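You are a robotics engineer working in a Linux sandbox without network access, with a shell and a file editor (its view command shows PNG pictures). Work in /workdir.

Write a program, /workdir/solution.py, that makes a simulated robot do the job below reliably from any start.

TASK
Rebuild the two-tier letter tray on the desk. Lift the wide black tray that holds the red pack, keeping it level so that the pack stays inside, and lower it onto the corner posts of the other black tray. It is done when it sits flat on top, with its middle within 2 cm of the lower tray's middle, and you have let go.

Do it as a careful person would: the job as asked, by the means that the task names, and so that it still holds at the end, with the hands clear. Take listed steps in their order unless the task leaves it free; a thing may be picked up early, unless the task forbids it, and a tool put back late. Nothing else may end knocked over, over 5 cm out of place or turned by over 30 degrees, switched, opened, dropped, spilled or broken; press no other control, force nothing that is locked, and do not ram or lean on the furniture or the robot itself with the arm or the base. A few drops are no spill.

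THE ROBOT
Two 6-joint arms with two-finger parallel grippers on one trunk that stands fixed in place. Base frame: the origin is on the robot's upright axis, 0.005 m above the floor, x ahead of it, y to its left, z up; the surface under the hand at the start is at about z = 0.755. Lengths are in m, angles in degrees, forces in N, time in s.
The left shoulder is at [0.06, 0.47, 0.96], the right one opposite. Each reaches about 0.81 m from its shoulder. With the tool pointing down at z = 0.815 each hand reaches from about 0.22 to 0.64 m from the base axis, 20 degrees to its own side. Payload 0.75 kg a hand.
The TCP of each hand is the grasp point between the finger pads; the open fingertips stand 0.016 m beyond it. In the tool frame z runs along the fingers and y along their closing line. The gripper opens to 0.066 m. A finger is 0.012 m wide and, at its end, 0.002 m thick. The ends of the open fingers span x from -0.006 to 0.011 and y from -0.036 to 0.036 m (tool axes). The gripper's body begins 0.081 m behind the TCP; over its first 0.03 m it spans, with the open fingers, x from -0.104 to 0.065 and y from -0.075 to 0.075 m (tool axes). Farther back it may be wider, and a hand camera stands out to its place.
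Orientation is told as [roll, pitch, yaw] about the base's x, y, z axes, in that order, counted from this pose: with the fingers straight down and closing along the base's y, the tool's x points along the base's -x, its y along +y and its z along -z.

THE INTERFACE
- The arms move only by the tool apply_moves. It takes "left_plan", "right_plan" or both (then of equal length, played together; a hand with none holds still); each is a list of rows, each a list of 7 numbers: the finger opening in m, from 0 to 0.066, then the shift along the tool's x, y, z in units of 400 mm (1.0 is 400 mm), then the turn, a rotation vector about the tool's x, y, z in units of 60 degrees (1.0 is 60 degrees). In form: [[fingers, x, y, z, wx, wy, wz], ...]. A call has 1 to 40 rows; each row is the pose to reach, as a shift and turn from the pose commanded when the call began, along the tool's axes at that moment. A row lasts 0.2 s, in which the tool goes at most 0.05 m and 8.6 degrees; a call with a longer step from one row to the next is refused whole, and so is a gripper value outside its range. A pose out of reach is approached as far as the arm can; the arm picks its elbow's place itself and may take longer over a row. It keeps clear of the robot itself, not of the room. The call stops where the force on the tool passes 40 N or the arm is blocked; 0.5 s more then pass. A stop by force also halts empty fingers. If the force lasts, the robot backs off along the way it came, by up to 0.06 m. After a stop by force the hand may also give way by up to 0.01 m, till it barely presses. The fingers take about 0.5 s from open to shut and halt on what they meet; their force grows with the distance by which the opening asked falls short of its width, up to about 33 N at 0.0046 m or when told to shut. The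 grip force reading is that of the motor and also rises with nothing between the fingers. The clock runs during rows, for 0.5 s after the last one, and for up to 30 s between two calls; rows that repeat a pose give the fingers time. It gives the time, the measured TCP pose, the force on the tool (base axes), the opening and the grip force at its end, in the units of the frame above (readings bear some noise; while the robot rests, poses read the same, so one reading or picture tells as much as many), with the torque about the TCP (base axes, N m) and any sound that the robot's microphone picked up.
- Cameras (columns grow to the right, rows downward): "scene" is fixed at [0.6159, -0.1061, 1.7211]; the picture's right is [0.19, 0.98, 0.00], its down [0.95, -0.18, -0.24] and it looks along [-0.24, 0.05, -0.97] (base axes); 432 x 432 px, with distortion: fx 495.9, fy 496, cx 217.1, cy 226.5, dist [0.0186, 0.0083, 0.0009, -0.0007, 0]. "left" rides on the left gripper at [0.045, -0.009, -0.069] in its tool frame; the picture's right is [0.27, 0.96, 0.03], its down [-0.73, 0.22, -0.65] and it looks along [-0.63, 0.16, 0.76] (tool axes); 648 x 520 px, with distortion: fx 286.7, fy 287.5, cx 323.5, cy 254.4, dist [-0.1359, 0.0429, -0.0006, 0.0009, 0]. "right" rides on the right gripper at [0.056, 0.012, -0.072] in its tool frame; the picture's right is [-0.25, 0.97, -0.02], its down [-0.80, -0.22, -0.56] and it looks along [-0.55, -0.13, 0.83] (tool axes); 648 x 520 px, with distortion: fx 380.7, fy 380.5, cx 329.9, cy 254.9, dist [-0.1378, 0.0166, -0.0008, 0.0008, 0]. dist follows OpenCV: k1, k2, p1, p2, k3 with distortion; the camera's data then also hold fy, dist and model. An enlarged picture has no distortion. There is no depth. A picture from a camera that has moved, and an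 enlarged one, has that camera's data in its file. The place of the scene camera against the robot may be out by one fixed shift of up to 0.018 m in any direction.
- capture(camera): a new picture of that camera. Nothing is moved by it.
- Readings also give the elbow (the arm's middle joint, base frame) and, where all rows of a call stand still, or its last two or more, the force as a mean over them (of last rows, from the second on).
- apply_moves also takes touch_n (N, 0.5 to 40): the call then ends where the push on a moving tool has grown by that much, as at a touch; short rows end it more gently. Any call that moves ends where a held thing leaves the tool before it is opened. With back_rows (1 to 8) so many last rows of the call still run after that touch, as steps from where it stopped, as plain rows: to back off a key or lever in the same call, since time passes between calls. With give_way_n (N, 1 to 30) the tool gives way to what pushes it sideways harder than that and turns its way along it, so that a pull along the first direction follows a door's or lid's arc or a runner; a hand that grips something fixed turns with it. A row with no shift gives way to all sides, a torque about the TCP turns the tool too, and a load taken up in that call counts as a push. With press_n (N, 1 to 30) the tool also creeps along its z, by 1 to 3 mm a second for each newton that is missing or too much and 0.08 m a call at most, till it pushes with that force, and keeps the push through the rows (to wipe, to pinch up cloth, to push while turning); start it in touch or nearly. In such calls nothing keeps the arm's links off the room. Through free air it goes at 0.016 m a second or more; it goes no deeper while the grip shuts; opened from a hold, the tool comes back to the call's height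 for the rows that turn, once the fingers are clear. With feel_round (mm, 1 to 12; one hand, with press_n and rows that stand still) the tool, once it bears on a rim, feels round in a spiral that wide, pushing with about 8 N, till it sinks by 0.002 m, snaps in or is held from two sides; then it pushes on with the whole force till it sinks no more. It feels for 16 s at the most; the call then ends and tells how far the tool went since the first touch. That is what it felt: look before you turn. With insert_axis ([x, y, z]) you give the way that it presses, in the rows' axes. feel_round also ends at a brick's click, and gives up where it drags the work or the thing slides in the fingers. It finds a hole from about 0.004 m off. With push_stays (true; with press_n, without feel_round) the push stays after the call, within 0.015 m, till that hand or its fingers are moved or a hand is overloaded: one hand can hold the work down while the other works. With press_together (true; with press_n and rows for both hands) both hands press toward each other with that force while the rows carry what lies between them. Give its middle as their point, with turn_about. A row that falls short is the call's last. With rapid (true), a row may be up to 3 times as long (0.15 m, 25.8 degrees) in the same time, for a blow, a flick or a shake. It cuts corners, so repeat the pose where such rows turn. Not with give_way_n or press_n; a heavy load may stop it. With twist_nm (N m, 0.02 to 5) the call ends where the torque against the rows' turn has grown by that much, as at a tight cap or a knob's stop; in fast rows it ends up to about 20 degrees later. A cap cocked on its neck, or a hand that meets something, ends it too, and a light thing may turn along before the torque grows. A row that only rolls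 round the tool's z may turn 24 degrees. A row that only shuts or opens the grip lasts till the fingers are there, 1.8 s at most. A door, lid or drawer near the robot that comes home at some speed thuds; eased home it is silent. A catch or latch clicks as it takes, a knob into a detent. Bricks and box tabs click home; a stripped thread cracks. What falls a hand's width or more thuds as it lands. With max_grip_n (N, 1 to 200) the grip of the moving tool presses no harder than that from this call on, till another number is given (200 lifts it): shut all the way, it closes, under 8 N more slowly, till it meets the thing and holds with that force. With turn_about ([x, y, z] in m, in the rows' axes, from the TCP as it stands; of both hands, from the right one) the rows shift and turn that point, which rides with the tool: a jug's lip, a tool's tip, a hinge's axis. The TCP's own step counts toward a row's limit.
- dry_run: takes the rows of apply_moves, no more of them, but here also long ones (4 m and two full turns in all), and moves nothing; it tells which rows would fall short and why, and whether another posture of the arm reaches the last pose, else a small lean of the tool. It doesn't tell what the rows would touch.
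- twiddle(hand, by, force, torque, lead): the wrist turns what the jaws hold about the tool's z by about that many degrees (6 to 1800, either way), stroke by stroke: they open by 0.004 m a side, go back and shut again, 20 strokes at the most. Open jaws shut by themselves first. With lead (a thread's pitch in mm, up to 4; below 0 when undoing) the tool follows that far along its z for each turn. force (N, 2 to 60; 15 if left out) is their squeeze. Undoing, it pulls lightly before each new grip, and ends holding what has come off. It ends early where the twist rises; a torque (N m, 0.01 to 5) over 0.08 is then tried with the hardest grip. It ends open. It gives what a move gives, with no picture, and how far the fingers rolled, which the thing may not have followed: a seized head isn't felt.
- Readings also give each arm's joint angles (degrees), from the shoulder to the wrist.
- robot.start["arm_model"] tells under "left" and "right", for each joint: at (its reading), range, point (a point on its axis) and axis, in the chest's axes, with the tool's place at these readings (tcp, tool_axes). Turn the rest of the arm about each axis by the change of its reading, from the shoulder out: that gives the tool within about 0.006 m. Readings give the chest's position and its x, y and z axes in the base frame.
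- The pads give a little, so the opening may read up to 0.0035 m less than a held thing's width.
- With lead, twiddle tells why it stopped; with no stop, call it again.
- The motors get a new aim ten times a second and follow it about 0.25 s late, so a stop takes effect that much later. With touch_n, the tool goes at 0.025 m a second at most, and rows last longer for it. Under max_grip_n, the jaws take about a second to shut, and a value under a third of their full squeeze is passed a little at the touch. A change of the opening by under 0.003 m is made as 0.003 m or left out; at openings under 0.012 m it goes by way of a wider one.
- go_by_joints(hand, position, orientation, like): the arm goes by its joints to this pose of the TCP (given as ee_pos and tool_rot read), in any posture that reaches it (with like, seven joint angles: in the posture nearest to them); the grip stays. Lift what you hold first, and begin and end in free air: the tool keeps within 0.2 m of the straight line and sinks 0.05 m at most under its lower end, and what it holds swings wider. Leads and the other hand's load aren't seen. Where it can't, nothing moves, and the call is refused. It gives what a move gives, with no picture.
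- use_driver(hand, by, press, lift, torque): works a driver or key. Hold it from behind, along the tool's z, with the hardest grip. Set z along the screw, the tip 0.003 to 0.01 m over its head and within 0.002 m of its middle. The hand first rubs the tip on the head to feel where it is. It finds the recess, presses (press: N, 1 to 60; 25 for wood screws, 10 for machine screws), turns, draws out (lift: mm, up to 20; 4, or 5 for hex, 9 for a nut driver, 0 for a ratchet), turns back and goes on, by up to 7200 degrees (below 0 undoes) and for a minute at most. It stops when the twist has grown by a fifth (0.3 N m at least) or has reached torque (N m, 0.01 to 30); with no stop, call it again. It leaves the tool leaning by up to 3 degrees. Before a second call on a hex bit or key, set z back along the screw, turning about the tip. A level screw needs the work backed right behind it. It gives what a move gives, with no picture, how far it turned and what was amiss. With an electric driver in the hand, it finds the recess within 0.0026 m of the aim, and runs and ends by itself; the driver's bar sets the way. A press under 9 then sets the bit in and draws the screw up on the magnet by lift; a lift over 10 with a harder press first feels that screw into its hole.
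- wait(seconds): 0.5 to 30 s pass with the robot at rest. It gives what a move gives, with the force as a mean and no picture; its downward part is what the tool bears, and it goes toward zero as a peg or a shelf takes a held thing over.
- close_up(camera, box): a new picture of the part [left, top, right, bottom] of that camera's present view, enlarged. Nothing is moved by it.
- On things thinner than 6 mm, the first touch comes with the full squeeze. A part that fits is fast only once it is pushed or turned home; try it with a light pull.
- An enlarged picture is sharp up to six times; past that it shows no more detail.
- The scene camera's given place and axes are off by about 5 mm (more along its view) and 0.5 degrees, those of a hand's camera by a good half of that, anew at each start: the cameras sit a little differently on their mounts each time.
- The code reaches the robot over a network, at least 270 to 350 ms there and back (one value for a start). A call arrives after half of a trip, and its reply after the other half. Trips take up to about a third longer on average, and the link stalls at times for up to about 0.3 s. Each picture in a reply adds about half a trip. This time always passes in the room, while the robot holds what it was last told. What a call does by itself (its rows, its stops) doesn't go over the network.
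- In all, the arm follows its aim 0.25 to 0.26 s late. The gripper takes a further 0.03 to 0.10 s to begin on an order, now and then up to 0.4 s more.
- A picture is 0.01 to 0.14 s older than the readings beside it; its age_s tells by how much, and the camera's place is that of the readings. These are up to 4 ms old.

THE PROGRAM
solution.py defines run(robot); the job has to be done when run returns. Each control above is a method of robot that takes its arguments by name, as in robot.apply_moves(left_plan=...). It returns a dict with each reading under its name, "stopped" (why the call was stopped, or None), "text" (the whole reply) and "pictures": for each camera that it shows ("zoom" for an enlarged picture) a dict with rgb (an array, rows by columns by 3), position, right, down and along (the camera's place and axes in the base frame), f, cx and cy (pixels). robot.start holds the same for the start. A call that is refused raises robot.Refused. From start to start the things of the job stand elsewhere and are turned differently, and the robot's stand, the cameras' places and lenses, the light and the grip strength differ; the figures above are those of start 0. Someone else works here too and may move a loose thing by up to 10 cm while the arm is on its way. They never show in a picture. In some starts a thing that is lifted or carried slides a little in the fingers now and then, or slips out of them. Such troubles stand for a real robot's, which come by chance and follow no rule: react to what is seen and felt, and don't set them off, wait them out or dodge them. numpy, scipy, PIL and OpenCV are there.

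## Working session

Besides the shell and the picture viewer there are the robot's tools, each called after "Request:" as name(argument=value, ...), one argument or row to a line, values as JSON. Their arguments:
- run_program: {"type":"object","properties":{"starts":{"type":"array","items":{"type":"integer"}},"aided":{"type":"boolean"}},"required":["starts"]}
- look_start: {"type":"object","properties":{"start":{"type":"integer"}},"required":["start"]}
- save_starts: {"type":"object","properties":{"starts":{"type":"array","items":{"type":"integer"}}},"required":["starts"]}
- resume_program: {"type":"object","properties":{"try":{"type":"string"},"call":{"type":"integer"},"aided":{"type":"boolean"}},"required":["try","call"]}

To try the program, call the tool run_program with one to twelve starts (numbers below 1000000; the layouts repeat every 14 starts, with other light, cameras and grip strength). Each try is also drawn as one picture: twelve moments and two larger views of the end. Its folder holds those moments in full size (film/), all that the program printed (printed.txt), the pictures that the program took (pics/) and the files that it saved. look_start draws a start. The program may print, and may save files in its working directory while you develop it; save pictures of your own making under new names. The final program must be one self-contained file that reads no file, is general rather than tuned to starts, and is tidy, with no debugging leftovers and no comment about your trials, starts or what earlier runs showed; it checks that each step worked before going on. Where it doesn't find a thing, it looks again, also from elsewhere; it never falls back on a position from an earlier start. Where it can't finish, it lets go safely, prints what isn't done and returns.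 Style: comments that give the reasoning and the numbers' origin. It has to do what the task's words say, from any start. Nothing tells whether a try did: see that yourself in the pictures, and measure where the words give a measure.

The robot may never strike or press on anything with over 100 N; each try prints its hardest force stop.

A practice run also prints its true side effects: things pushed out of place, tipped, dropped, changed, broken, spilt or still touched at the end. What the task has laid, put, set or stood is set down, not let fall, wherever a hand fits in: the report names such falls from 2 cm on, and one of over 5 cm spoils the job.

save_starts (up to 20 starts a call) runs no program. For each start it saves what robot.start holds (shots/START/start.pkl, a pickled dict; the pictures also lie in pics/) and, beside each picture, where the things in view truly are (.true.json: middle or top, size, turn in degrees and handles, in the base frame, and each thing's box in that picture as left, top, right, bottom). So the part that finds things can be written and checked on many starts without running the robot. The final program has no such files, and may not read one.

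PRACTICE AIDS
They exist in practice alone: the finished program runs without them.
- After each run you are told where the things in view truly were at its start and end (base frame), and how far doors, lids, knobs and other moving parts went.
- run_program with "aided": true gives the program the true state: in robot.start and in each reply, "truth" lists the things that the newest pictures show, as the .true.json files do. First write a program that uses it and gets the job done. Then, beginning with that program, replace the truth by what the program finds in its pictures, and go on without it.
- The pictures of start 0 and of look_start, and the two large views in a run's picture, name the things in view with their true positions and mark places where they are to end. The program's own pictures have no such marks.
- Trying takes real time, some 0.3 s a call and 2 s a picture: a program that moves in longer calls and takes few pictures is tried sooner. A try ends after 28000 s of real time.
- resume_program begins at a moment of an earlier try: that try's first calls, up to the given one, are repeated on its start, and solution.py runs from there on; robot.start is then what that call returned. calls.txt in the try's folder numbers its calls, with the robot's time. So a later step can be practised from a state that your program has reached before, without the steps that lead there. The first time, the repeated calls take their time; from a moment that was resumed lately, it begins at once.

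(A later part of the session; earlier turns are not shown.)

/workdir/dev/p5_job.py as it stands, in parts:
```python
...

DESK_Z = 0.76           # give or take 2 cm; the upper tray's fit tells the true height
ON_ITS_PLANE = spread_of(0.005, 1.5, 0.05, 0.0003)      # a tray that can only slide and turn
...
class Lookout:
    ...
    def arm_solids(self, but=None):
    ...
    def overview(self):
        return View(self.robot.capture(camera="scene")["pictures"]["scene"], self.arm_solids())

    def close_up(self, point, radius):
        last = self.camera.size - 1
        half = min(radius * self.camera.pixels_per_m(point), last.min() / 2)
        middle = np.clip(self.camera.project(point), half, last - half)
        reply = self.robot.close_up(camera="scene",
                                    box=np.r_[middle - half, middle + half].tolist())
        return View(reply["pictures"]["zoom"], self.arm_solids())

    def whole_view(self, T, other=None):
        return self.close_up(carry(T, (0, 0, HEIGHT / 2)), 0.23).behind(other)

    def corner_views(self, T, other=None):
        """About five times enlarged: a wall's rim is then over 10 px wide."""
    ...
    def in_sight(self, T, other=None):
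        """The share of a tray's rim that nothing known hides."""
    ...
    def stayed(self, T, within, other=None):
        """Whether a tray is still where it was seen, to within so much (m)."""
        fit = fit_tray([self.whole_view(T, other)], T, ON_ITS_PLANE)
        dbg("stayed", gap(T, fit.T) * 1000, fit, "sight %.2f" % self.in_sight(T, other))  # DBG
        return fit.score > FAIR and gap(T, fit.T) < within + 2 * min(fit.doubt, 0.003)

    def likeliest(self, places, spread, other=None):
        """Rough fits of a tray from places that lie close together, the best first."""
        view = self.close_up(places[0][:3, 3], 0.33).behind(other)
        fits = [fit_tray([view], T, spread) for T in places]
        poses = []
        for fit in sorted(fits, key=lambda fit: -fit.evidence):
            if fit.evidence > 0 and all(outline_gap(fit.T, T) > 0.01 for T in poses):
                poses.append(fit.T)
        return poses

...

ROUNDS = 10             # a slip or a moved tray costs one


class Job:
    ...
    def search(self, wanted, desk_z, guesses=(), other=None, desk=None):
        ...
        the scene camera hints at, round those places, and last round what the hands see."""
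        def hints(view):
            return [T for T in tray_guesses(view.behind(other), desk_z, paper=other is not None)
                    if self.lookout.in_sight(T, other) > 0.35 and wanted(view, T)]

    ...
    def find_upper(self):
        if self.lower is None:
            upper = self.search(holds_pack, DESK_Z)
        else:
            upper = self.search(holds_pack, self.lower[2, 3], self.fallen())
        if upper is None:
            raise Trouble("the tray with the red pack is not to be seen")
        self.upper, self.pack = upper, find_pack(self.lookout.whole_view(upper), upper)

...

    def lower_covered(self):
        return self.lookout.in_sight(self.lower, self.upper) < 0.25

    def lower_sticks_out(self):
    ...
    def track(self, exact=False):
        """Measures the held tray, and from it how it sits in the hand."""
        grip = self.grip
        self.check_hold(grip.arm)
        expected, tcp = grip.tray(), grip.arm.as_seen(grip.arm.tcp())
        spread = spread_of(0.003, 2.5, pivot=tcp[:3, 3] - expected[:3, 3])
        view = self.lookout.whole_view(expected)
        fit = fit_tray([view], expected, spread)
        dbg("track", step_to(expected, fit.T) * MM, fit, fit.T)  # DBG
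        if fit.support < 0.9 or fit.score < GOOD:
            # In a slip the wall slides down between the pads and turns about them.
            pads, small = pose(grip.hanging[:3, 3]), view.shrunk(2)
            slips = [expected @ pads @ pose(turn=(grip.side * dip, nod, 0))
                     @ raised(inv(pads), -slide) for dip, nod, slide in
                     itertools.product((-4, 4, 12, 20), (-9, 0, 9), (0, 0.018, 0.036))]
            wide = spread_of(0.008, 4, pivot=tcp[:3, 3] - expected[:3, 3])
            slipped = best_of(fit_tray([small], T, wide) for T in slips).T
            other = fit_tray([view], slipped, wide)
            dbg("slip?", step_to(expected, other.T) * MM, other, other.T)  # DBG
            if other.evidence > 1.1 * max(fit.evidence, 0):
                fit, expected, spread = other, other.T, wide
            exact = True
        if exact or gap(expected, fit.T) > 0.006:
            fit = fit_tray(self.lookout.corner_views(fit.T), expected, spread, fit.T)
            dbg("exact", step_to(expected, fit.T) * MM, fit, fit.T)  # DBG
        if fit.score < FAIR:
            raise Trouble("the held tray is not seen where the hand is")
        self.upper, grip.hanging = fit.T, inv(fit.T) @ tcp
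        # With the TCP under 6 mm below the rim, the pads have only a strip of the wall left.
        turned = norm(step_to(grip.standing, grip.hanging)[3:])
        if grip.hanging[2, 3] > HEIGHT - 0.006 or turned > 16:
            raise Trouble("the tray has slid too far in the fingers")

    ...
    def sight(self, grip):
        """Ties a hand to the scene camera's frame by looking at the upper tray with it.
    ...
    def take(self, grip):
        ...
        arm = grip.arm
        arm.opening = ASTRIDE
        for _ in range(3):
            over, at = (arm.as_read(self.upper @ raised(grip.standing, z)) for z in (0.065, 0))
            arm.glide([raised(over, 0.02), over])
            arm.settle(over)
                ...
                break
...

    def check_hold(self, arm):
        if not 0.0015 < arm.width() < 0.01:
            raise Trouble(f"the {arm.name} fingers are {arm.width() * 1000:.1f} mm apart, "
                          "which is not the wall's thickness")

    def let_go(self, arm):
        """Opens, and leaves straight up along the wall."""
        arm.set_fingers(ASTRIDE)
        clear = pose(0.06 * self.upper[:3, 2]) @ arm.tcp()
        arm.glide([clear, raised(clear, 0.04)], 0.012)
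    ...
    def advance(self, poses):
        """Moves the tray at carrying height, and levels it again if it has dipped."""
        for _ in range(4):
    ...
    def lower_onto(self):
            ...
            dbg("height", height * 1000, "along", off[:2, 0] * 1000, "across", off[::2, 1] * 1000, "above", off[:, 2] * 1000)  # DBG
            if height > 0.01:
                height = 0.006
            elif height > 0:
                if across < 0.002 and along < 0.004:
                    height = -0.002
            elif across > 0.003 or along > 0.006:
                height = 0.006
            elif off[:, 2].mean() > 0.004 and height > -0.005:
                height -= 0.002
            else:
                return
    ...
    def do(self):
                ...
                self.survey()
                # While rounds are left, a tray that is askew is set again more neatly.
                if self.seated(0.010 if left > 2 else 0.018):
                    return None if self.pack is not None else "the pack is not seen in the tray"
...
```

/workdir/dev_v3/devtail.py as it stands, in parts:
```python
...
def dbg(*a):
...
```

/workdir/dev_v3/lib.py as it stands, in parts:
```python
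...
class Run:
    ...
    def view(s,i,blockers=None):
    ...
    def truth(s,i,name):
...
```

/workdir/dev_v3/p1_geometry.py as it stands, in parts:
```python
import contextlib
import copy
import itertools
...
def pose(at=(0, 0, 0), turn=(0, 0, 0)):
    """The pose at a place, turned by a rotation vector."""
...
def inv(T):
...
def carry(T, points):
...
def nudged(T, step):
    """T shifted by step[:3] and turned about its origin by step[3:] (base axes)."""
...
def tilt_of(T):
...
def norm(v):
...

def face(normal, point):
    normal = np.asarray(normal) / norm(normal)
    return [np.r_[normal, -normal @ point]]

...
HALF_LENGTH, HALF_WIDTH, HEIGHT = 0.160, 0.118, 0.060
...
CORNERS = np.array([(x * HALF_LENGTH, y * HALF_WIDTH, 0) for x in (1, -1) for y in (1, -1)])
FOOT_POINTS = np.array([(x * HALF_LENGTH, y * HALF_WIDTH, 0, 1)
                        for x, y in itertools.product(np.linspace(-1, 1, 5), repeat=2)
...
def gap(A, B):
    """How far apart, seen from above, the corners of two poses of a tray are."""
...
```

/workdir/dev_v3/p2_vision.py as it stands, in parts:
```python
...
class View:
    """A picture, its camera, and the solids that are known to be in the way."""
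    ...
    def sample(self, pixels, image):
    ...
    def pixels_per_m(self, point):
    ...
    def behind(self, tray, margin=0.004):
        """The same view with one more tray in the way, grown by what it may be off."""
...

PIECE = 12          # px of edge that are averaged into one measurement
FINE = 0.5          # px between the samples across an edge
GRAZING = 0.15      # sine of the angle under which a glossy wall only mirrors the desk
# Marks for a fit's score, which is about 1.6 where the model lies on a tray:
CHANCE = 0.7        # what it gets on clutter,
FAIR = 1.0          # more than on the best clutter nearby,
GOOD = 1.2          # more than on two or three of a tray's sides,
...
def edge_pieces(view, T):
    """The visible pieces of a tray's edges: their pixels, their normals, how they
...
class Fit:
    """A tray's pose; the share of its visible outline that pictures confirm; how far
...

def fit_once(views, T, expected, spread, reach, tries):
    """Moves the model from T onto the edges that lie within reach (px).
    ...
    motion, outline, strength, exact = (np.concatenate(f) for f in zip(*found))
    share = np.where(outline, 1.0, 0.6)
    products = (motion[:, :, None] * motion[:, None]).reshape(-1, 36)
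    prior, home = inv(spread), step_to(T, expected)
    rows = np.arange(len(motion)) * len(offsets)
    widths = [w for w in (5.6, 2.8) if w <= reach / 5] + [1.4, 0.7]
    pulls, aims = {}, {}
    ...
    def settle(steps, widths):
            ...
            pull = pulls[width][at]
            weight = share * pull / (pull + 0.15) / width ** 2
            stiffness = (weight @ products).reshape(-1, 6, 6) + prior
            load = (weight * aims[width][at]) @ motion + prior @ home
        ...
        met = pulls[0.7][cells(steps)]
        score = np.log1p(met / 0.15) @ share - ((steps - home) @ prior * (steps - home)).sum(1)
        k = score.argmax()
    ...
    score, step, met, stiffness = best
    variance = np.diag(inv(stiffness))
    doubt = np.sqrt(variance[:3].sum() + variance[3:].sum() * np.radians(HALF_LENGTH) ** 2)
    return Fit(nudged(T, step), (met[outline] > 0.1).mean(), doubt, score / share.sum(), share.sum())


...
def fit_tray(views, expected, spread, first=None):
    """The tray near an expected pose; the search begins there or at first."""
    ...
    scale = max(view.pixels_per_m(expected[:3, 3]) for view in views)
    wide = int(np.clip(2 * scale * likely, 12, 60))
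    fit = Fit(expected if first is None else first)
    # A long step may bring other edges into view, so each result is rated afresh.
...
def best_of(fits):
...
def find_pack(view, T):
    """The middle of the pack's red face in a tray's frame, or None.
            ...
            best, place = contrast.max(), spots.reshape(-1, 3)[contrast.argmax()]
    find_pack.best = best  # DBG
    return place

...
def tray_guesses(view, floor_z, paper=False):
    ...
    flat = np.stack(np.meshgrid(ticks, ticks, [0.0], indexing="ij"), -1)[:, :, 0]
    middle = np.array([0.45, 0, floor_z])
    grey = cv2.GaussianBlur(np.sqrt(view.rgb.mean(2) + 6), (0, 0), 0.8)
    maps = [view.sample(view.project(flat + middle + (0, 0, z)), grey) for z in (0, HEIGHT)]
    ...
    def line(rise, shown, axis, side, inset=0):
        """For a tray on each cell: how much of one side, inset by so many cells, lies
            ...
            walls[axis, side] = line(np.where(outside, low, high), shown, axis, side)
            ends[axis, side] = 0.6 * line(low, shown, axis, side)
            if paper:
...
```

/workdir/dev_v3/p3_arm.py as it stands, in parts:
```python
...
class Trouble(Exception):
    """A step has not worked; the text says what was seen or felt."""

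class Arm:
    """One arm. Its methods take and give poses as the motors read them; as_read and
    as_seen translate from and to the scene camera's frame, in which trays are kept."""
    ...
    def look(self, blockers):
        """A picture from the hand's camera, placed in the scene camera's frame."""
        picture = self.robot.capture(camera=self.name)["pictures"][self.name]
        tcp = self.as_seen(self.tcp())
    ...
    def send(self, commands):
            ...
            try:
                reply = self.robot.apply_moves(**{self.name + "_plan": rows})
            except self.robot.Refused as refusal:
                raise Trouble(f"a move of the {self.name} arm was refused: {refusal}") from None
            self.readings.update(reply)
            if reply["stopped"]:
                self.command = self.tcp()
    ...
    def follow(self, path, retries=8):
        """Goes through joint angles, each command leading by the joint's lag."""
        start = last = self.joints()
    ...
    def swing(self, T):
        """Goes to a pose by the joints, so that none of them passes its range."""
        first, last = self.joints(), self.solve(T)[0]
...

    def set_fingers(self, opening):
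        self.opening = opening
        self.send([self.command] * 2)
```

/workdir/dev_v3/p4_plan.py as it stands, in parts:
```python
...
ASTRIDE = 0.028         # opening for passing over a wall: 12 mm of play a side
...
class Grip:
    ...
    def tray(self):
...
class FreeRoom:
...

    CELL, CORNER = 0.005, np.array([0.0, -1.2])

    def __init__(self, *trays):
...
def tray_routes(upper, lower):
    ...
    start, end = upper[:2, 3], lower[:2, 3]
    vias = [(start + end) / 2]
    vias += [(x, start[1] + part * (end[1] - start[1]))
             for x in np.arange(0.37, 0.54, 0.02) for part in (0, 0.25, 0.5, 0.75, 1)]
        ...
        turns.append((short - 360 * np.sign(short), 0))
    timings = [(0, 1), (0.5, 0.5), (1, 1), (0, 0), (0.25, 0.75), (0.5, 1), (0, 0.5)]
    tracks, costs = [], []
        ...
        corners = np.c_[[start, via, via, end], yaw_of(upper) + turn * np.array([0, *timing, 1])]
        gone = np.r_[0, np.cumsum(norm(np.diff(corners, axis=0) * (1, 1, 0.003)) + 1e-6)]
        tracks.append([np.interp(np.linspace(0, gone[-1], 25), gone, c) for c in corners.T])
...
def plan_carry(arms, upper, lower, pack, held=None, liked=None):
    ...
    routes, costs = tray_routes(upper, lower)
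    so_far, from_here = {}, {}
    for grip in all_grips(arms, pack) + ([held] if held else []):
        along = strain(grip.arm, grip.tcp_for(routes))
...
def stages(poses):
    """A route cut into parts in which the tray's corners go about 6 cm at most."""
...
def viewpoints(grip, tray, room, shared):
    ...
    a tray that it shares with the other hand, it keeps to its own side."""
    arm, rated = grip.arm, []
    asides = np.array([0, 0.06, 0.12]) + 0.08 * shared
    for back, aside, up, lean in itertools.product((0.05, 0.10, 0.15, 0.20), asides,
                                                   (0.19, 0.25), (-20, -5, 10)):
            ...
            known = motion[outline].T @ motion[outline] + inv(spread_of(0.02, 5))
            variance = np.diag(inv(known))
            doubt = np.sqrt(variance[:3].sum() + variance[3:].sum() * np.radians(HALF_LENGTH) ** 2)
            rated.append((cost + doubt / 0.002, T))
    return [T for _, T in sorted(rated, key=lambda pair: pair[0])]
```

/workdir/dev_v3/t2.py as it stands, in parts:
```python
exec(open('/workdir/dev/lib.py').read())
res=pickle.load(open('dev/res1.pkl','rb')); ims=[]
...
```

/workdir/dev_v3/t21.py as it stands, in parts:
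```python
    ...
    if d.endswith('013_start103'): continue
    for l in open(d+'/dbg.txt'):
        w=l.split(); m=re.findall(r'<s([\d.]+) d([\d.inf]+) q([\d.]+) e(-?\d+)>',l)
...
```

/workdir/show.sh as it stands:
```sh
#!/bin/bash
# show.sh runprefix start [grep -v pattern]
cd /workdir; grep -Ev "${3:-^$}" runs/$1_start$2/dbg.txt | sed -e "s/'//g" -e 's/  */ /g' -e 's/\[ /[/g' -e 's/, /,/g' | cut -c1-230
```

View /workdir/v/z.png

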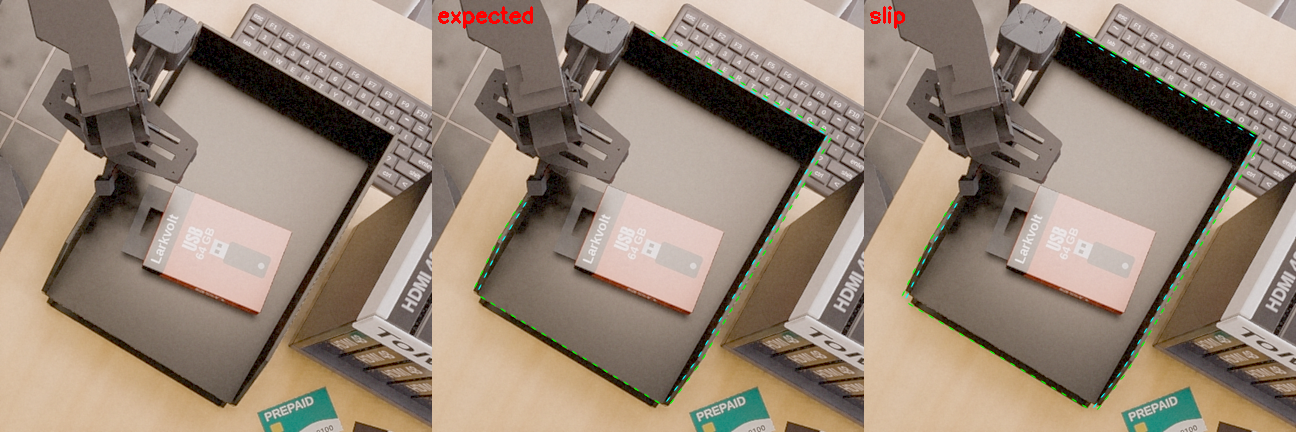

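```bash
cd /workdir && cat > dev/t30.py <<'E'
exec(open('/workdir/dev/lib.py').read())
from multiprocessing import Pool
_ep=edge_peaks
def edge_peaks(view,pixels,normals,outline,offsets):
    s,e=_ep(view,pixels,normals,outline,offsets)
    if getattr(view,'heeded',None) is not None:
        across = pixels[:, None] + normals[:, None] * offsets[:, None]
        s=s*view.sample(across,view.heeded)
    return s,e
def over(view,tray,held,mm=0.0015,gain=0.0):
    v=copy.copy(view)
    px,n,_,o=edge_pieces(view.behind(held),tray)
    m=np.ones(view.rgb.shape[:2],np.float32)
    w=max(int(round(2*mm*view.pixels_per_m(tray[:3,3]))),3)
    for p,nn in zip(px[o],n[o]):
        t=nn[::-1]*(1,-1)*PIECE/2
        cv2.line(m,tuple(np.rint(p-t).astype(int).tolist()),tuple(np.rint(p+t).astype(int).tolist()),gain,w)
    v.heeded=m; return v
def job(d):
    R=Run(d); out=[]
    txt=open(R.d+'/dbg.txt').read().splitlines()
    tracks=[int(l.split()[0]) for l in txt if l.split()[2:3]==['track']]
    exacts={int(l.split()[0])-4 for l in txt if l.split()[2:3]==['exact']}
    lowers=[int(l.split()[0]) for l in txt if l.split()[2:3]==['lower']]
    for i in tracks:
        li=[k for k in lowers if k<i]
        if not li: continue
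        L=[f for f in R.fits if f[0]==li[-1]][0]
        if L[6]<GOOD: continue
        L=L[4]
        tl=R.truth(li[-1],'lower'); tu=R.truth(i,'upper')
        if norm(np.array(R.truth(i,'lower')['centre'])-tl['centre'])>0.002: continue
        off=carry(L,(0,0,.03))-tl['centre']
        f=[f for f in R.fits if f[0]==i][0]; exp,spread=f[2][:2]
        if norm(exp[:2,3]-L[:2,3])>0.12: continue
        err=lambda F:(norm((carry(F.T,(0,0,.03))-off-tu['centre'])[:2])*1000,abs((carry(F.T,(0,0,.03))-off-tu['centre'])[2])*1000,abs(tilt_of(F.T)-tu['tilt']),F.score,F.support)
        v=R.view(i); a=fit_tray([v],exp,spread); b=fit_tray([over(v,L,exp)],exp,spread)
        row=[d,i,err(a),err(b)]
        if i in exacts:
            vs=[R.view(k) for k in range(i+1,i+5)]
            row+=[err(fit_tray(vs,exp,spread,a.T)),err(best_of([fit_tray(vs,exp,spread,a.T),fit_tray(vs,exp,spread)])),err(fit_tray([over(x,L,exp) for x in vs],exp,spread,b.T))]
        out.append(row)
    return out
if __name__=='__main__':
    ds=[os.path.basename(d) for p in sys.argv[1:] for d in sorted(glob.glob('/workdir/runs/%s*'%p))]
    with Pool() as p: rows=sum(p.map(job,ds,1),[])
    pickle.dump(rows,open('/tmp/t30.pkl','wb'))
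    for k,name in ((2,'whole'),(3,'whole masked'),(4,'exact'),(5,'exact both'),(6,'exact masked')):
        A=np.array([r[k] for r in rows if len(r)>k])
        print('%-13s n=%d'%(name,len(A)),'mean',A.mean(0),'p95',np.percentile(A[:,:3],95,axis=0),'max',A[:,:3].max(0),'n xy>3',(A[:,0]>3).sum(),'tilt>2',(A[:,2]>2).sum())
E
nproc; export OMP_NUM_THREADS=1 OPENBLAS_NUM_THREADS=1; time python3 dev/t30.py 019 016 017 012 011
```

```text
2multiprocessing.pool.RemoteTraceback: 
"""
Traceback (most recent call last):
  File "/workdir/dev/t30.py", line 24, in job
    lowers=[int(l.split()[0]) for l in txt if l.split()[2:3]==['lower']]
            ~~~^^^^^^^^^^^^^^
ValueError: invalid literal for int() with base 10: 'raise'
"""

The above exception was the direct cause of the following exception:

Traceback (most recent call last):
  File "/workdir/dev/t30.py", line 46, in <module>
    with Pool() as p: rows=sum(p.map(job,ds,1),[])
                               ~~~~~^^^^^^^^^^
ValueError: invalid literal for int() with base 10: 'raise'

real	1m37.456s
user	3m1.577s
sys	0m1.895s
```

```bash
cd /workdir && sed -i "s|txt=open(R.d+'/dbg.txt').read().splitlines()|txt=[l for l in open(R.d+'/dbg.txt').read().splitlines() if l[:1].isdigit()]|" dev/t30.py; export OMP_NUM_THREADS=1 OPENBLAS_NUM_THREADS=1; time python3 dev/t30.py 019 016 017
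```

```text
whole         n=112 mean [ 1.19  1.08  0.61  1.51  0.94] p95 [ 2.60  3.26  1.44] max [ 9.19  6.35  4.61] n xy>3 5 tilt>2 4
whole masked  n=112 mean [ 1.08  1.10  0.59  1.51  0.94] p95 [ 2.46  3.52  1.44] max [ 9.19  6.35  4.61] n xy>3 3 tilt>2 3
exact         n=61 mean [ 0.88  0.95  0.56  1.50  0.91] p95 [ 1.44  2.14  0.84] max [ 11.00   7.70   5.78] n xy>3 1 tilt>2 1
exact both    n=61 mean [ 0.84  0.91  0.52  1.51  0.91] p95 [ 1.44  2.27  0.84] max [ 8.71  5.17  3.88] n xy>3 1 tilt>2 1
exact masked  n=61 mean [ 0.89  0.93  0.55  1.50  0.91] p95 [ 1.44  2.20  0.84] max [ 11.00   7.70   5.78] n xy>3 1 tilt>2 1
real	0m49.222s
user	1m28.732s
sys	0m0.803s
```

```bash
cd /workdir && grep -B1 "sticks out? @" runs/01[6-9]*/dbg.txt | grep -v '^--' | sed -e 's/runs.//' -e 's/.dbg.txt//' | cut -c1-160; grep -c "sticks out? None" runs/01[7-9]*/dbg.txt | awk -F: '{s+=$2} END{print s}'
```

```text
017_start200-72 101s fine [<s1.00 d2.2 q1.65 e93>, <s0.54 d1.5 q0.96 e29>] @(489 -27 785 -18.8 0.6)
017_start200:72 101s sticks out? @(489 -27 785 -18.8 0.6)
017_start201-242 297s fine [<s1.00 d1.6 q1.77 e79>, <s0.97 d3.1 q1.47 e57>] @(458 96 799 -178.6 0.7)
017_start201:242 297s sticks out? @(458 96 799 -178.6 0.7)
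017_start201-337 428s fine [<s1.00 d1.2 q1.79 e136>, <s0.97 d1.7 q1.56 e97>] @(458 94 799 -178.3 0.7)
017_start201:337 428s sticks out? @(458 94 799 -178.3 0.7)
017_start203-64 73s fine [<s1.00 d0.8 q1.68 e142>, <s0.88 d1.3 q1.40 e82>] @(478 128 798 -4.5 0.5)
017_start203:64 73s sticks out? @(478 128 798 -4.5 0.5)
017_start205-65 80s fine [<s1.00 d0.8 q1.55 e137>, <s0.80 d2.1 q1.10 e72>] @(485 61 789 91.4 0.3)
017_start205:65 80s sticks out? @(485 61 789 91.4 0.3)
018_start103-159 202s fine [<s1.00 d1.1 q1.80 e87>, <s0.95 d1.7 q1.49 e70>] @(462 80 812 -179.2 0.5)
018_start103:159 202s sticks out? @(462 80 812 -179.2 0.5)
018_start112-70 85s fine [<s1.00 d1.3 q1.84 e54>, <s0.96 d1.3 q1.60 e68>] @(458 54 787 95.9 0.2)
018_start112:70 85s sticks out? @(458 54 787 95.9 0.2)
018_start113-91 104s fine [<s1.00 d1.7 q1.90 e66>, <s0.00 dinf q0.00 e-1>] @(473 -24 787 -176.9 0.3)
018_start113:91 104s sticks out? @(473 -24 787 -176.9 0.3)
018_start117-128 163s fine [<s0.75 d0.9 q1.07 e58>, <s0.86 d1.2 q1.46 e61>] @(425 96 805 0.8 0.5)
018_start117:128 163s sticks out? @(425 96 805 0.8 0.5)
018_start123-72 79s fine [<s1.00 d1.3 q1.85 e105>, <s0.95 d1.0 q1.49 e110>] @(523 253 787 174.1 0.2)
018_start123:72 79s sticks out? @(523 253 787 174.1 0.2)
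018_start201-133 168s fine [<s1.00 d0.9 q1.79 e132>, <s0.96 d1.2 q1.53 e100>] @(458 93 800 -179.2 0.7)
018_start201:133 168s sticks out? @(458 93 800 -179.2 0.7)
019_start211-131 166s fine [<s1.00 d1.3 q1.89 e57>, <s0.00 dinf q0.00 e-1>] @(467 -39 788 -177.0 0.2)
019_start211:131 166s sticks out? @(467 -39 788 -177.0 0.2)
019_start214-99 128s fine [<s1.00 d1.0 q1.75 e68>, <s0.94 d1.2 q1.41 e38>] @(472 -48 781 -18.6 0.6)
019_start214:99 128s sticks out? @(472 -48 781 -18.6 0.6)
019_start216-268 362s fine [<s0.72 d1.7 q1.25 e36>, <s0.00 dinf q0.00 e-1>] @(532 104 783 82.1 0.4)
019_start216:268 362s sticks out? @(532 104 783 82.1 0.4)
019_start218-118 141s fine [<s1.00 d1.8 q1.82 e64>, <s0.71 d3.2 q1.22 e29>] @(422 103 788 -80.9 0.4)
019_start218:118 141s sticks out? @(422 103 788 -80.9 0.4)
019_start220-100 119s fine [<s1.00 d0.9 q1.81 e110>, <s0.95 d1.1 q1.50 e76>] @(436 122 797 -2.0 0.5)
019_start220:100 119s sticks out? @(436 122 797 -2.0 0.5)
9
```

```bash
cd /workdir && for s in 211 213 220; do echo == $s; ./show.sh 019 $s | grep -A9 INJECT | cut -c1-170; done
```

```text
== 211
50 66s INJECT DROP @(454 -255 876 51.3 0.0) lower @(466 -40 788 -176.8 0.3) | {u: (466,-247,875,51,1)}
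53 70s track [-3.7 0.4 -2.3 0.3 1.0 -0.2] <s0.40 d3.2 q0.70 e-0> @(451 -257 875 50.8 1.3) | {u: (464,-243,827,51,12),l: (478,-31,786,-177,0)}
53 70s slip? [-2.0 11.8 -47.0 12.1 0.1 0.4] <s1.00 d1.2 q1.67 e101> @(452 -252 829 50.8 12.1)
57 70s exact [0.6 0.4 0.4 -0.0 -0.1 0.1] <s1.00 d0.2 q1.72 e273> @(452 -251 830 50.9 12.1)
57 70s TROUBLE the tray has slid too far in the fingers
59 76s track [-0.2 -0.1 -0.0 0.1 0.0 0.1] <s1.00 d1.1 q1.71 e109> @(452 -251 830 51.0 12.2)
59 76s put down @(453 -251 831 50.3 11.8)
66 87s rough [<s0.97 d1.0 q1.66 e121>,<s0.66 d1.8 q1.12 e54>] @(451 -252 829 50.2 12.3) | {u: (463,-244,826,50,12)}
70 87s fine [<s1.00 d0.2 q1.73 e317>,<s0.60 d0.4 q0.90 e62>] @(451 -252 829 50.2 12.2)
71 87s SEATED? along [-166.3 8.2] across [-129.1 -359.8] above [23.3 -10.0 -28.9 -62.3]
== 213
72 91s INJECT DROP @(447 28 900 -2.1 0.0) lower @(530 200 812 -3.4 0.3) | {u: (440,26,881,-2,0)}
75 97s track [4.9 1.9 -1.4 -0.5 -1.1 0.2] <s0.87 d1.9 q1.34 e59> @(450 33 894 -1.9 0.9) | {u: (438,26,864,-2,0),l: (523,197,795,-4,0)}
75 97s slip? [-0.7 -0.4 -17.1 -0.4 -0.1 0.1] <s1.00 d1.9 q1.43 e66> @(445 30 879 -2.0 0.2)
79 97s exact [0.8 0.5 1.1 0.0 -0.2 -0.0] <s0.94 d0.4 q1.51 e182> @(445 31 880 -2.0 0.4) | {u: (438,26,863,-2,0)}
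81 102s track [-1.0 -0.2 -1.3 0.3 0.3 -0.0] <s1.00 d1.7 q1.46 e69> @(444 29 892 -2.4 1.1) | {u: (437,25,876,-3,1)}
83 105s track [2.8 0.5 2.1 -0.1 1.0 -0.0] <s0.92 d1.8 q1.44 e67> @(445 71 899 -2.2 1.2) | {u: (435,67,882,-2,0)}
84 105s stayed 3.5 <s1.00 d0.5 q1.70 e69> sight 0.48
88 105s lower 2.6 <s0.95 d0.3 q1.57 e144> sight 0.48 | {u: (435,67,881,-2,0)}
88 105s legs [(left/1/0/0/30,25,4)]
90 112s track [1.2 3.1 -8.3 3.2 0.7 0.1] <s0.94 d1.7 q1.35 e59> @(439 130 893 -2.5 3.2) | {u: (428,126,874,-3,4)}
== 220
```

```bash
cd /workdir && cat > /tmp/edit.py <<'E'
def edit(p, pairs):
    s=open(p).read()
    for a,b in pairs:
        assert s.count(a)==1,(p,s.count(a),a)
        s=s.replace(a,b)
    open(p,'w').write(s)

edit('dev/p1_geometry.py',[
('import contextlib\n','''"""Rebuilds the two-tier letter tray: sets the tray with the red pack on the other one.

1. The hands draw back, and a model of the tray is fitted to the edges in close-ups of the
   scene camera, once for each tray. The upper tray is the one that holds the red pack.
2. A grip and a level route are planned. Where one hand does not reach all the way with
   ease, the other one takes the tray over.
3. The hand looks at the tray with its own camera, which ties its readings to the scene
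   camera, and pinches a side wall abreast of the centre of mass.
4. The tray is lifted and carried in short stages. After each, the camera checks how it
   hangs in the hand, and that the lower tray has not been moved.
5. It is lined up, lowered till it rests, and let go. The hands withdraw, and the stack
   is measured.

Where a step fails, the hands put down what they hold and withdraw, and the job begins
again from what is then seen.
"""

import contextlib
'''),
('''def face(normal, point):
''','''def face(normal, point):
    """One more row for a solid: it cuts off what lies beyond a point."""
'''),
('''FOOT_POINTS = np''','''# Sixteen points round the underside, in homogeneous form.
FOOT_POINTS = np'''),
])

edit('dev/p2_vision.py',[
('''PIECE = 12          # px''','''PIECE = 12          # px'''),
('''    share = np.where(outline, 1.0, 0.6)
''','''    share = np.where(outline, 1.0, 0.6)         # inner edges, black on black, count less
'''),
('''    widths = [w for w''','''    # Edges pull from several px at first, and in the end only within their own blur.
    widths = [w for w'''),
('''            weight = share * pull / (pull + 0.15) / width ** 2
''','''            weight = share * pull / (pull + FAINT) / width ** 2
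'''),
('''np.log1p(met / 0.15) @ share''','''np.log1p(met / FAINT) @ share'''),
('''# Marks for a fit's score''','''FAINT = 0.15        # strength of an edge between two black faces; it gets half the weight
# Marks for a fit's score'''),
('''    variance = np.diag(inv(stiffness))
    doubt = np.sqrt(variance[:3].sum() + variance[3:].sum() * np.radians(HALF_LENGTH) ** 2)
    return Fit(nudged(T, step), (met[outline] > 0.1).mean(), doubt, score / share.sum(), share.sum())
''','''    support = (met[outline] > 0.1).mean()       # a little less than a faint edge will do
    return Fit(nudged(T, step), support, doubt_of(stiffness), score / share.sum(), share.sum())
'''),
('''def fit_once(views''','''def doubt_of(stiffness):
    """How far (m) a tray's ends may be off, given the inverse covariance of its step."""
    variance = np.diag(inv(stiffness))
    return np.sqrt(variance[:3].sum() + variance[3:].sum() * np.radians(HALF_LENGTH) ** 2)


def fit_once(views'''),
('''    wide = int(np.clip(2 * scale * likely, 12, 60))
''','''    wide = int(np.clip(2 * scale * likely, 12, 60))     # px; twice the likely miss
'''),
('''    middle = np.array([0.45, 0, floor_z])
''','''    middle = np.array([0.45, 0, floor_z])            # the middle of their reach
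'''),
('''            ends[axis, side] = 0.6 *''','''            # The open end has no dark wall, and its floor may glare, so it counts less.
            ends[axis, side] = 0.6 *'''),
('''    find_pack.best = best  # DBG
''',''),
])

edit('dev/p3_arm.py',[
('''class Arm:
''','''def ask(robot, control, **arguments):
    """Calls one of the robot's controls; a refusal is trouble like any other."""
    try:
        return getattr(robot, control)(**arguments)
    except robot.Refused as refusal:
        raise Trouble(f"{control} was refused: {refusal}") from None


class Arm:
'''),
('''self.robot.capture(camera=self.name)''','''ask(self.robot, "capture", camera=self.name)'''),
('''            try:
                reply = self.robot.apply_moves(**{self.name + "_plan": rows})
            except self.robot.Refused as refusal:
                raise Trouble(f"a move of the {self.name} arm was refused: {refusal}") from None
''','''            reply = ask(self.robot, "apply_moves", **{self.name + "_plan": rows})
'''),
('''        """Goes to a pose by the joints, so that none of them passes its range."""''',
 '''        """Goes to a pose by the joints, 5 degrees a row, so that none passes its range."""'''),
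('''    def set_fingers(self, opening):
''','''    def set_fingers(self, opening):
        """Holds still for four rows; the fingers need 0.5 s, and may begin late."""
'''),
('''        """Goes through joint angles, each command leading by the joint's lag."""''',
 '''        """Goes through joint angles, each command leading by the joint's lag. It goes
        on after a stop by force only if friction accounts for that."""'''),
])

edit('dev/p4_plan.py',[
('''            variance = np.diag(inv(known))
            doubt = np.sqrt(variance[:3].sum() + variance[3:].sum() * np.radians(HALF_LENGTH) ** 2)
            rated.append((cost + doubt / 0.002, T))
''','''            rated.append((cost + doubt_of(known) / 0.002, T))
'''),
('''    CELL, CORNER = 0.005, np.array([0.0, -1.2])
''','''    CELL, CORNER = 0.005, np.array([0.0, -1.2])     # a map of 1.2 m by 2.4 m before the robot
'''),
('''    vias = [(start + end) / 2]
''','''    # A turning tray sweeps 0.2 m round its middle, so it has most room near x = 0.45.
    vias = [(start + end) / 2]
'''),
('''    timings = [(0, 1)''','''    # The shares of the turn that are done on reaching the via point and on leaving it.
    timings = [(0, 1)'''),
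('''        gone = np.r_[0''','''        # A degree takes the tray's corners 3 mm.
        gone = np.r_[0'''),
('''    so_far, from_here = {}, {}
''','''    # For each grip, route and point on it: the worst strain up to there, and from there on.
    so_far, from_here = {}, {}
'''),
('''    arm, rated = grip.arm, []
''','''    arm, rated = grip.arm, []
    # The camera looks ahead of the fingers by some 35 degrees, so the hand stands back.
'''),
])

edit('dev/p5_job.py',[
('''DESK_Z = 0.76           # give or take 2 cm; the upper tray's fit tells the true height''',
 '''DESK_Z = 0.76           # as described, give or take 2 cm; the upper tray's fit tells it exactly'''),
('''        return View(self.robot.capture(camera="scene")["pictures"]["scene"], self.arm_solids())
''','''        reply = ask(self.robot, "capture", camera="scene")
        return View(reply["pictures"]["scene"], self.arm_solids())
'''),
('''        reply = self.robot.close_up(camera="scene",
                                    box=np.r_[middle - half, middle + half].tolist())
''','''        reply = ask(self.robot, "close_up", camera="scene",
                    box=np.r_[middle - half, middle + half].tolist())
'''),
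('''    def whole_view(self, T, other=None):
''','''    def whole_view(self, T, other=None):
        """A tray's corners lie 0.2 m from its middle; this leaves 3 cm round them."""
'''),
('''        """Whether a tray is still where it was seen, to within so much (m)."""
        fit = fit_tray([self.whole_view(T, other)], T, ON_ITS_PLANE)
        dbg("stayed", gap(T, fit.T) * 1000, fit, "sight %.2f" % self.in_sight(T, other))  # DBG
        return fit.score > FAIR and gap(T, fit.T) < within + 2 * min(fit.doubt, 0.003)
''','''        """Whether a tray is still where it was seen, to within so much (m). One picture
        may mix up a wall's two edges, so in doubt the corners decide."""
        def agree(views):
            fit = fit_tray(views, T, ON_ITS_PLANE)
            dbg("stayed", gap(T, fit.T) * 1000, fit, "sight %.2f" % self.in_sight(T, other))  # DBG
            return fit.score > FAIR and gap(T, fit.T) < within + 2 * min(fit.doubt, 0.003)

        return agree([self.whole_view(T, other)]) or agree(self.corner_views(T, other))
'''),
('''        """Rough fits of a tray from places that lie close together, the best first."""''',
 '''        """Rough fits of a tray from places within 0.1 m or so of the first, the best first."""'''),
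('''        def hints(view):
''','''        def hints(view):
            # With under a third of its rim in sight, a tray cannot be measured.
'''),
('''            if self.lower is None:
                return norm(T[:2, 3] - self.upper[:2, 3]) > 1.8 * HALF_WIDTH
            return norm(T[:2, 3] - self.lower[:2, 3]) < 0.15       # nobody moves it farther
''','''            # It stands a width or more from the upper one, and is moved by 0.1 m at most.
            if self.lower is None:
                return norm(T[:2, 3] - self.upper[:2, 3]) > 1.8 * HALF_WIDTH
            return norm(T[:2, 3] - self.lower[:2, 3]) < 0.15
'''),
('''    def lower_covered(self):
''','''    def lower_covered(self):
        """Whether less than one side of the lower tray is in sight."""
'''),
('''        dbg("track", step_to''','''        guesses = [(expected, spread), (expected, spread, fit.T)]
        dbg("track", step_to'''),
('''                fit, expected, spread = other, other.T, wide
''','''                fit = other
                guesses.append((other.T, wide))
'''),
('''            fit = fit_tray(self.lookout.corner_views(fit.T), expected, spread, fit.T)
''','''            # One picture may mix up the outlines of the two trays, so the corners decide.
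            views = self.lookout.corner_views(fit.T)
            fit = best_of(fit_tray(views, *guess) for guess in guesses)
'''),
('''        arm.opening = ASTRIDE
        for _ in range(3):
''','''        arm.opening = ASTRIDE
        # A last look is taken with the fingertips about 2 cm over the rim.
        for _ in range(3):
'''),
('''    def check_hold(self, arm):
''','''    def check_hold(self, arm):
        """The wall is 4.6 mm thick; it reads less as the pads give, more if it is askew."""
'''),
('''        """Opens, and leaves straight up along the wall."""
        arm.set_fingers(ASTRIDE)
        clear = pose(0.06 * self.upper''','''        """Opens, and leaves straight up along the wall."""
        arm.set_fingers(ASTRIDE)
        clear = pose(HEIGHT * self.upper'''),
('''        """Moves the tray at carrying height, and levels it again if it has dipped."""''',
 '''        """Moves the tray at carrying height, at 6 cm a second so that it does not swing,
        and levels it again if a corner has lost half of its clearance."""'''),
('''            if height > 0.01:
                height = 0.006
            elif height > 0:
                if across < 0.002 and along < 0.004:
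                    height = -0.002
            elif across > 0.003 or along > 0.006:
                height = 0.006
            elif off[:, 2].mean() > 0.004 and height > -0.005:
                height -= 0.002
''','''            if height > HOVER:
                height = HOVER
            elif height > 0:
                if across < 0.002 and along < 0.004:
                    height = -0.002     # a little past the seat, so that this takes the weight
            elif across > 0.003 or along > 0.006:
                height = HOVER          # it has landed askew
            elif off[:, 2].mean() > 0.004 and height > -0.005:
                height -= 0.002         # it still hangs in the hand
'''),
('''ROUNDS = 10             # a slip or a moved tray costs one
''','''ROUNDS = 10             # a slip or a moved tray costs one
HOVER = 0.006           # over the seat; the tray swings free there even if it dips by a degree
'''),
('''                # While rounds are left, a tray that is askew is set again more neatly.
''','''                # The task allows 2 cm, but while rounds are left it is done more neatly.
'''),
])
E
python3 /tmp/edit.py && ./build.sh final && awk 'length>100{print FILENAME": "FNR": "length}' solution.py; grep -n -i -E 'dbg|MM\b|trial|start|run\b' solution.py | grep -v ' mm' ; python3 -m pyflakes solution.py 2>&1 | head; python3 - <<'E'
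import ast,collections,re
s=open('/workdir/solution.py').read()
t=ast.parse(s)
names=[n.name for n in ast.walk(t) if isinstance(n,(ast.FunctionDef,ast.ClassDef))]+[x.id for n in t.body if isinstance(n,ast.Assign) for x in ast.walk(n.targets[0]) if isinstance(x,ast.Name)]
print([n for n in names if len(re.findall(r'\b'+n+r'\b',s))<2])
E
```

```text
1427 solution.py
403:            trial = settle(random.normal(size=(tries, 6)) @ np.linalg.cholesky(scatter).T, widths)
409:            trial = settle(best[1] + give[piece] * miss[:, None], [1.4, 0.7])
410:        best = max(best, trial, key=lambda result: result[0])
563:        model = robot.start["arm_model"][name]
564:        points = np.array([*model["point"], model["tcp"]]) + robot.start["chest position"]
576:        self.camera = View(robot.start["pictures"][name], self.fingers(WIDE_OPEN), inv(self.tcp()))
676:        start = last = self.joints()
677:        lead = self.solve(self.command)[0] - start
694:        trust = np.where(abs(path[-1] - start) > 2, 0.8, 0.5) * abs(way)
825:    start, end = upper[:2, 3], lower[:2, 3]
827:    vias = [(start + end) / 2]
828:    vias += [(x, start[1] + part * (end[1] - start[1]))
839:        corners = np.c_[[start, via, via, end], yaw_of(upper) + turn * np.array([0, *timing, 1])]
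857:    costs += (np.maximum(min(start[0], end[0]) - 0.02 - x.min(1), 0) / 0.02) ** 2
955:        self.camera = View(robot.start["pictures"]["scene"])
1022:        fine = [fit(views, start.T, 0.005, 1) for start in rough]
1047:        readings = dict(robot.start)
1425:def run(robot):
python3.13: No module named pyflakes
['run']
```

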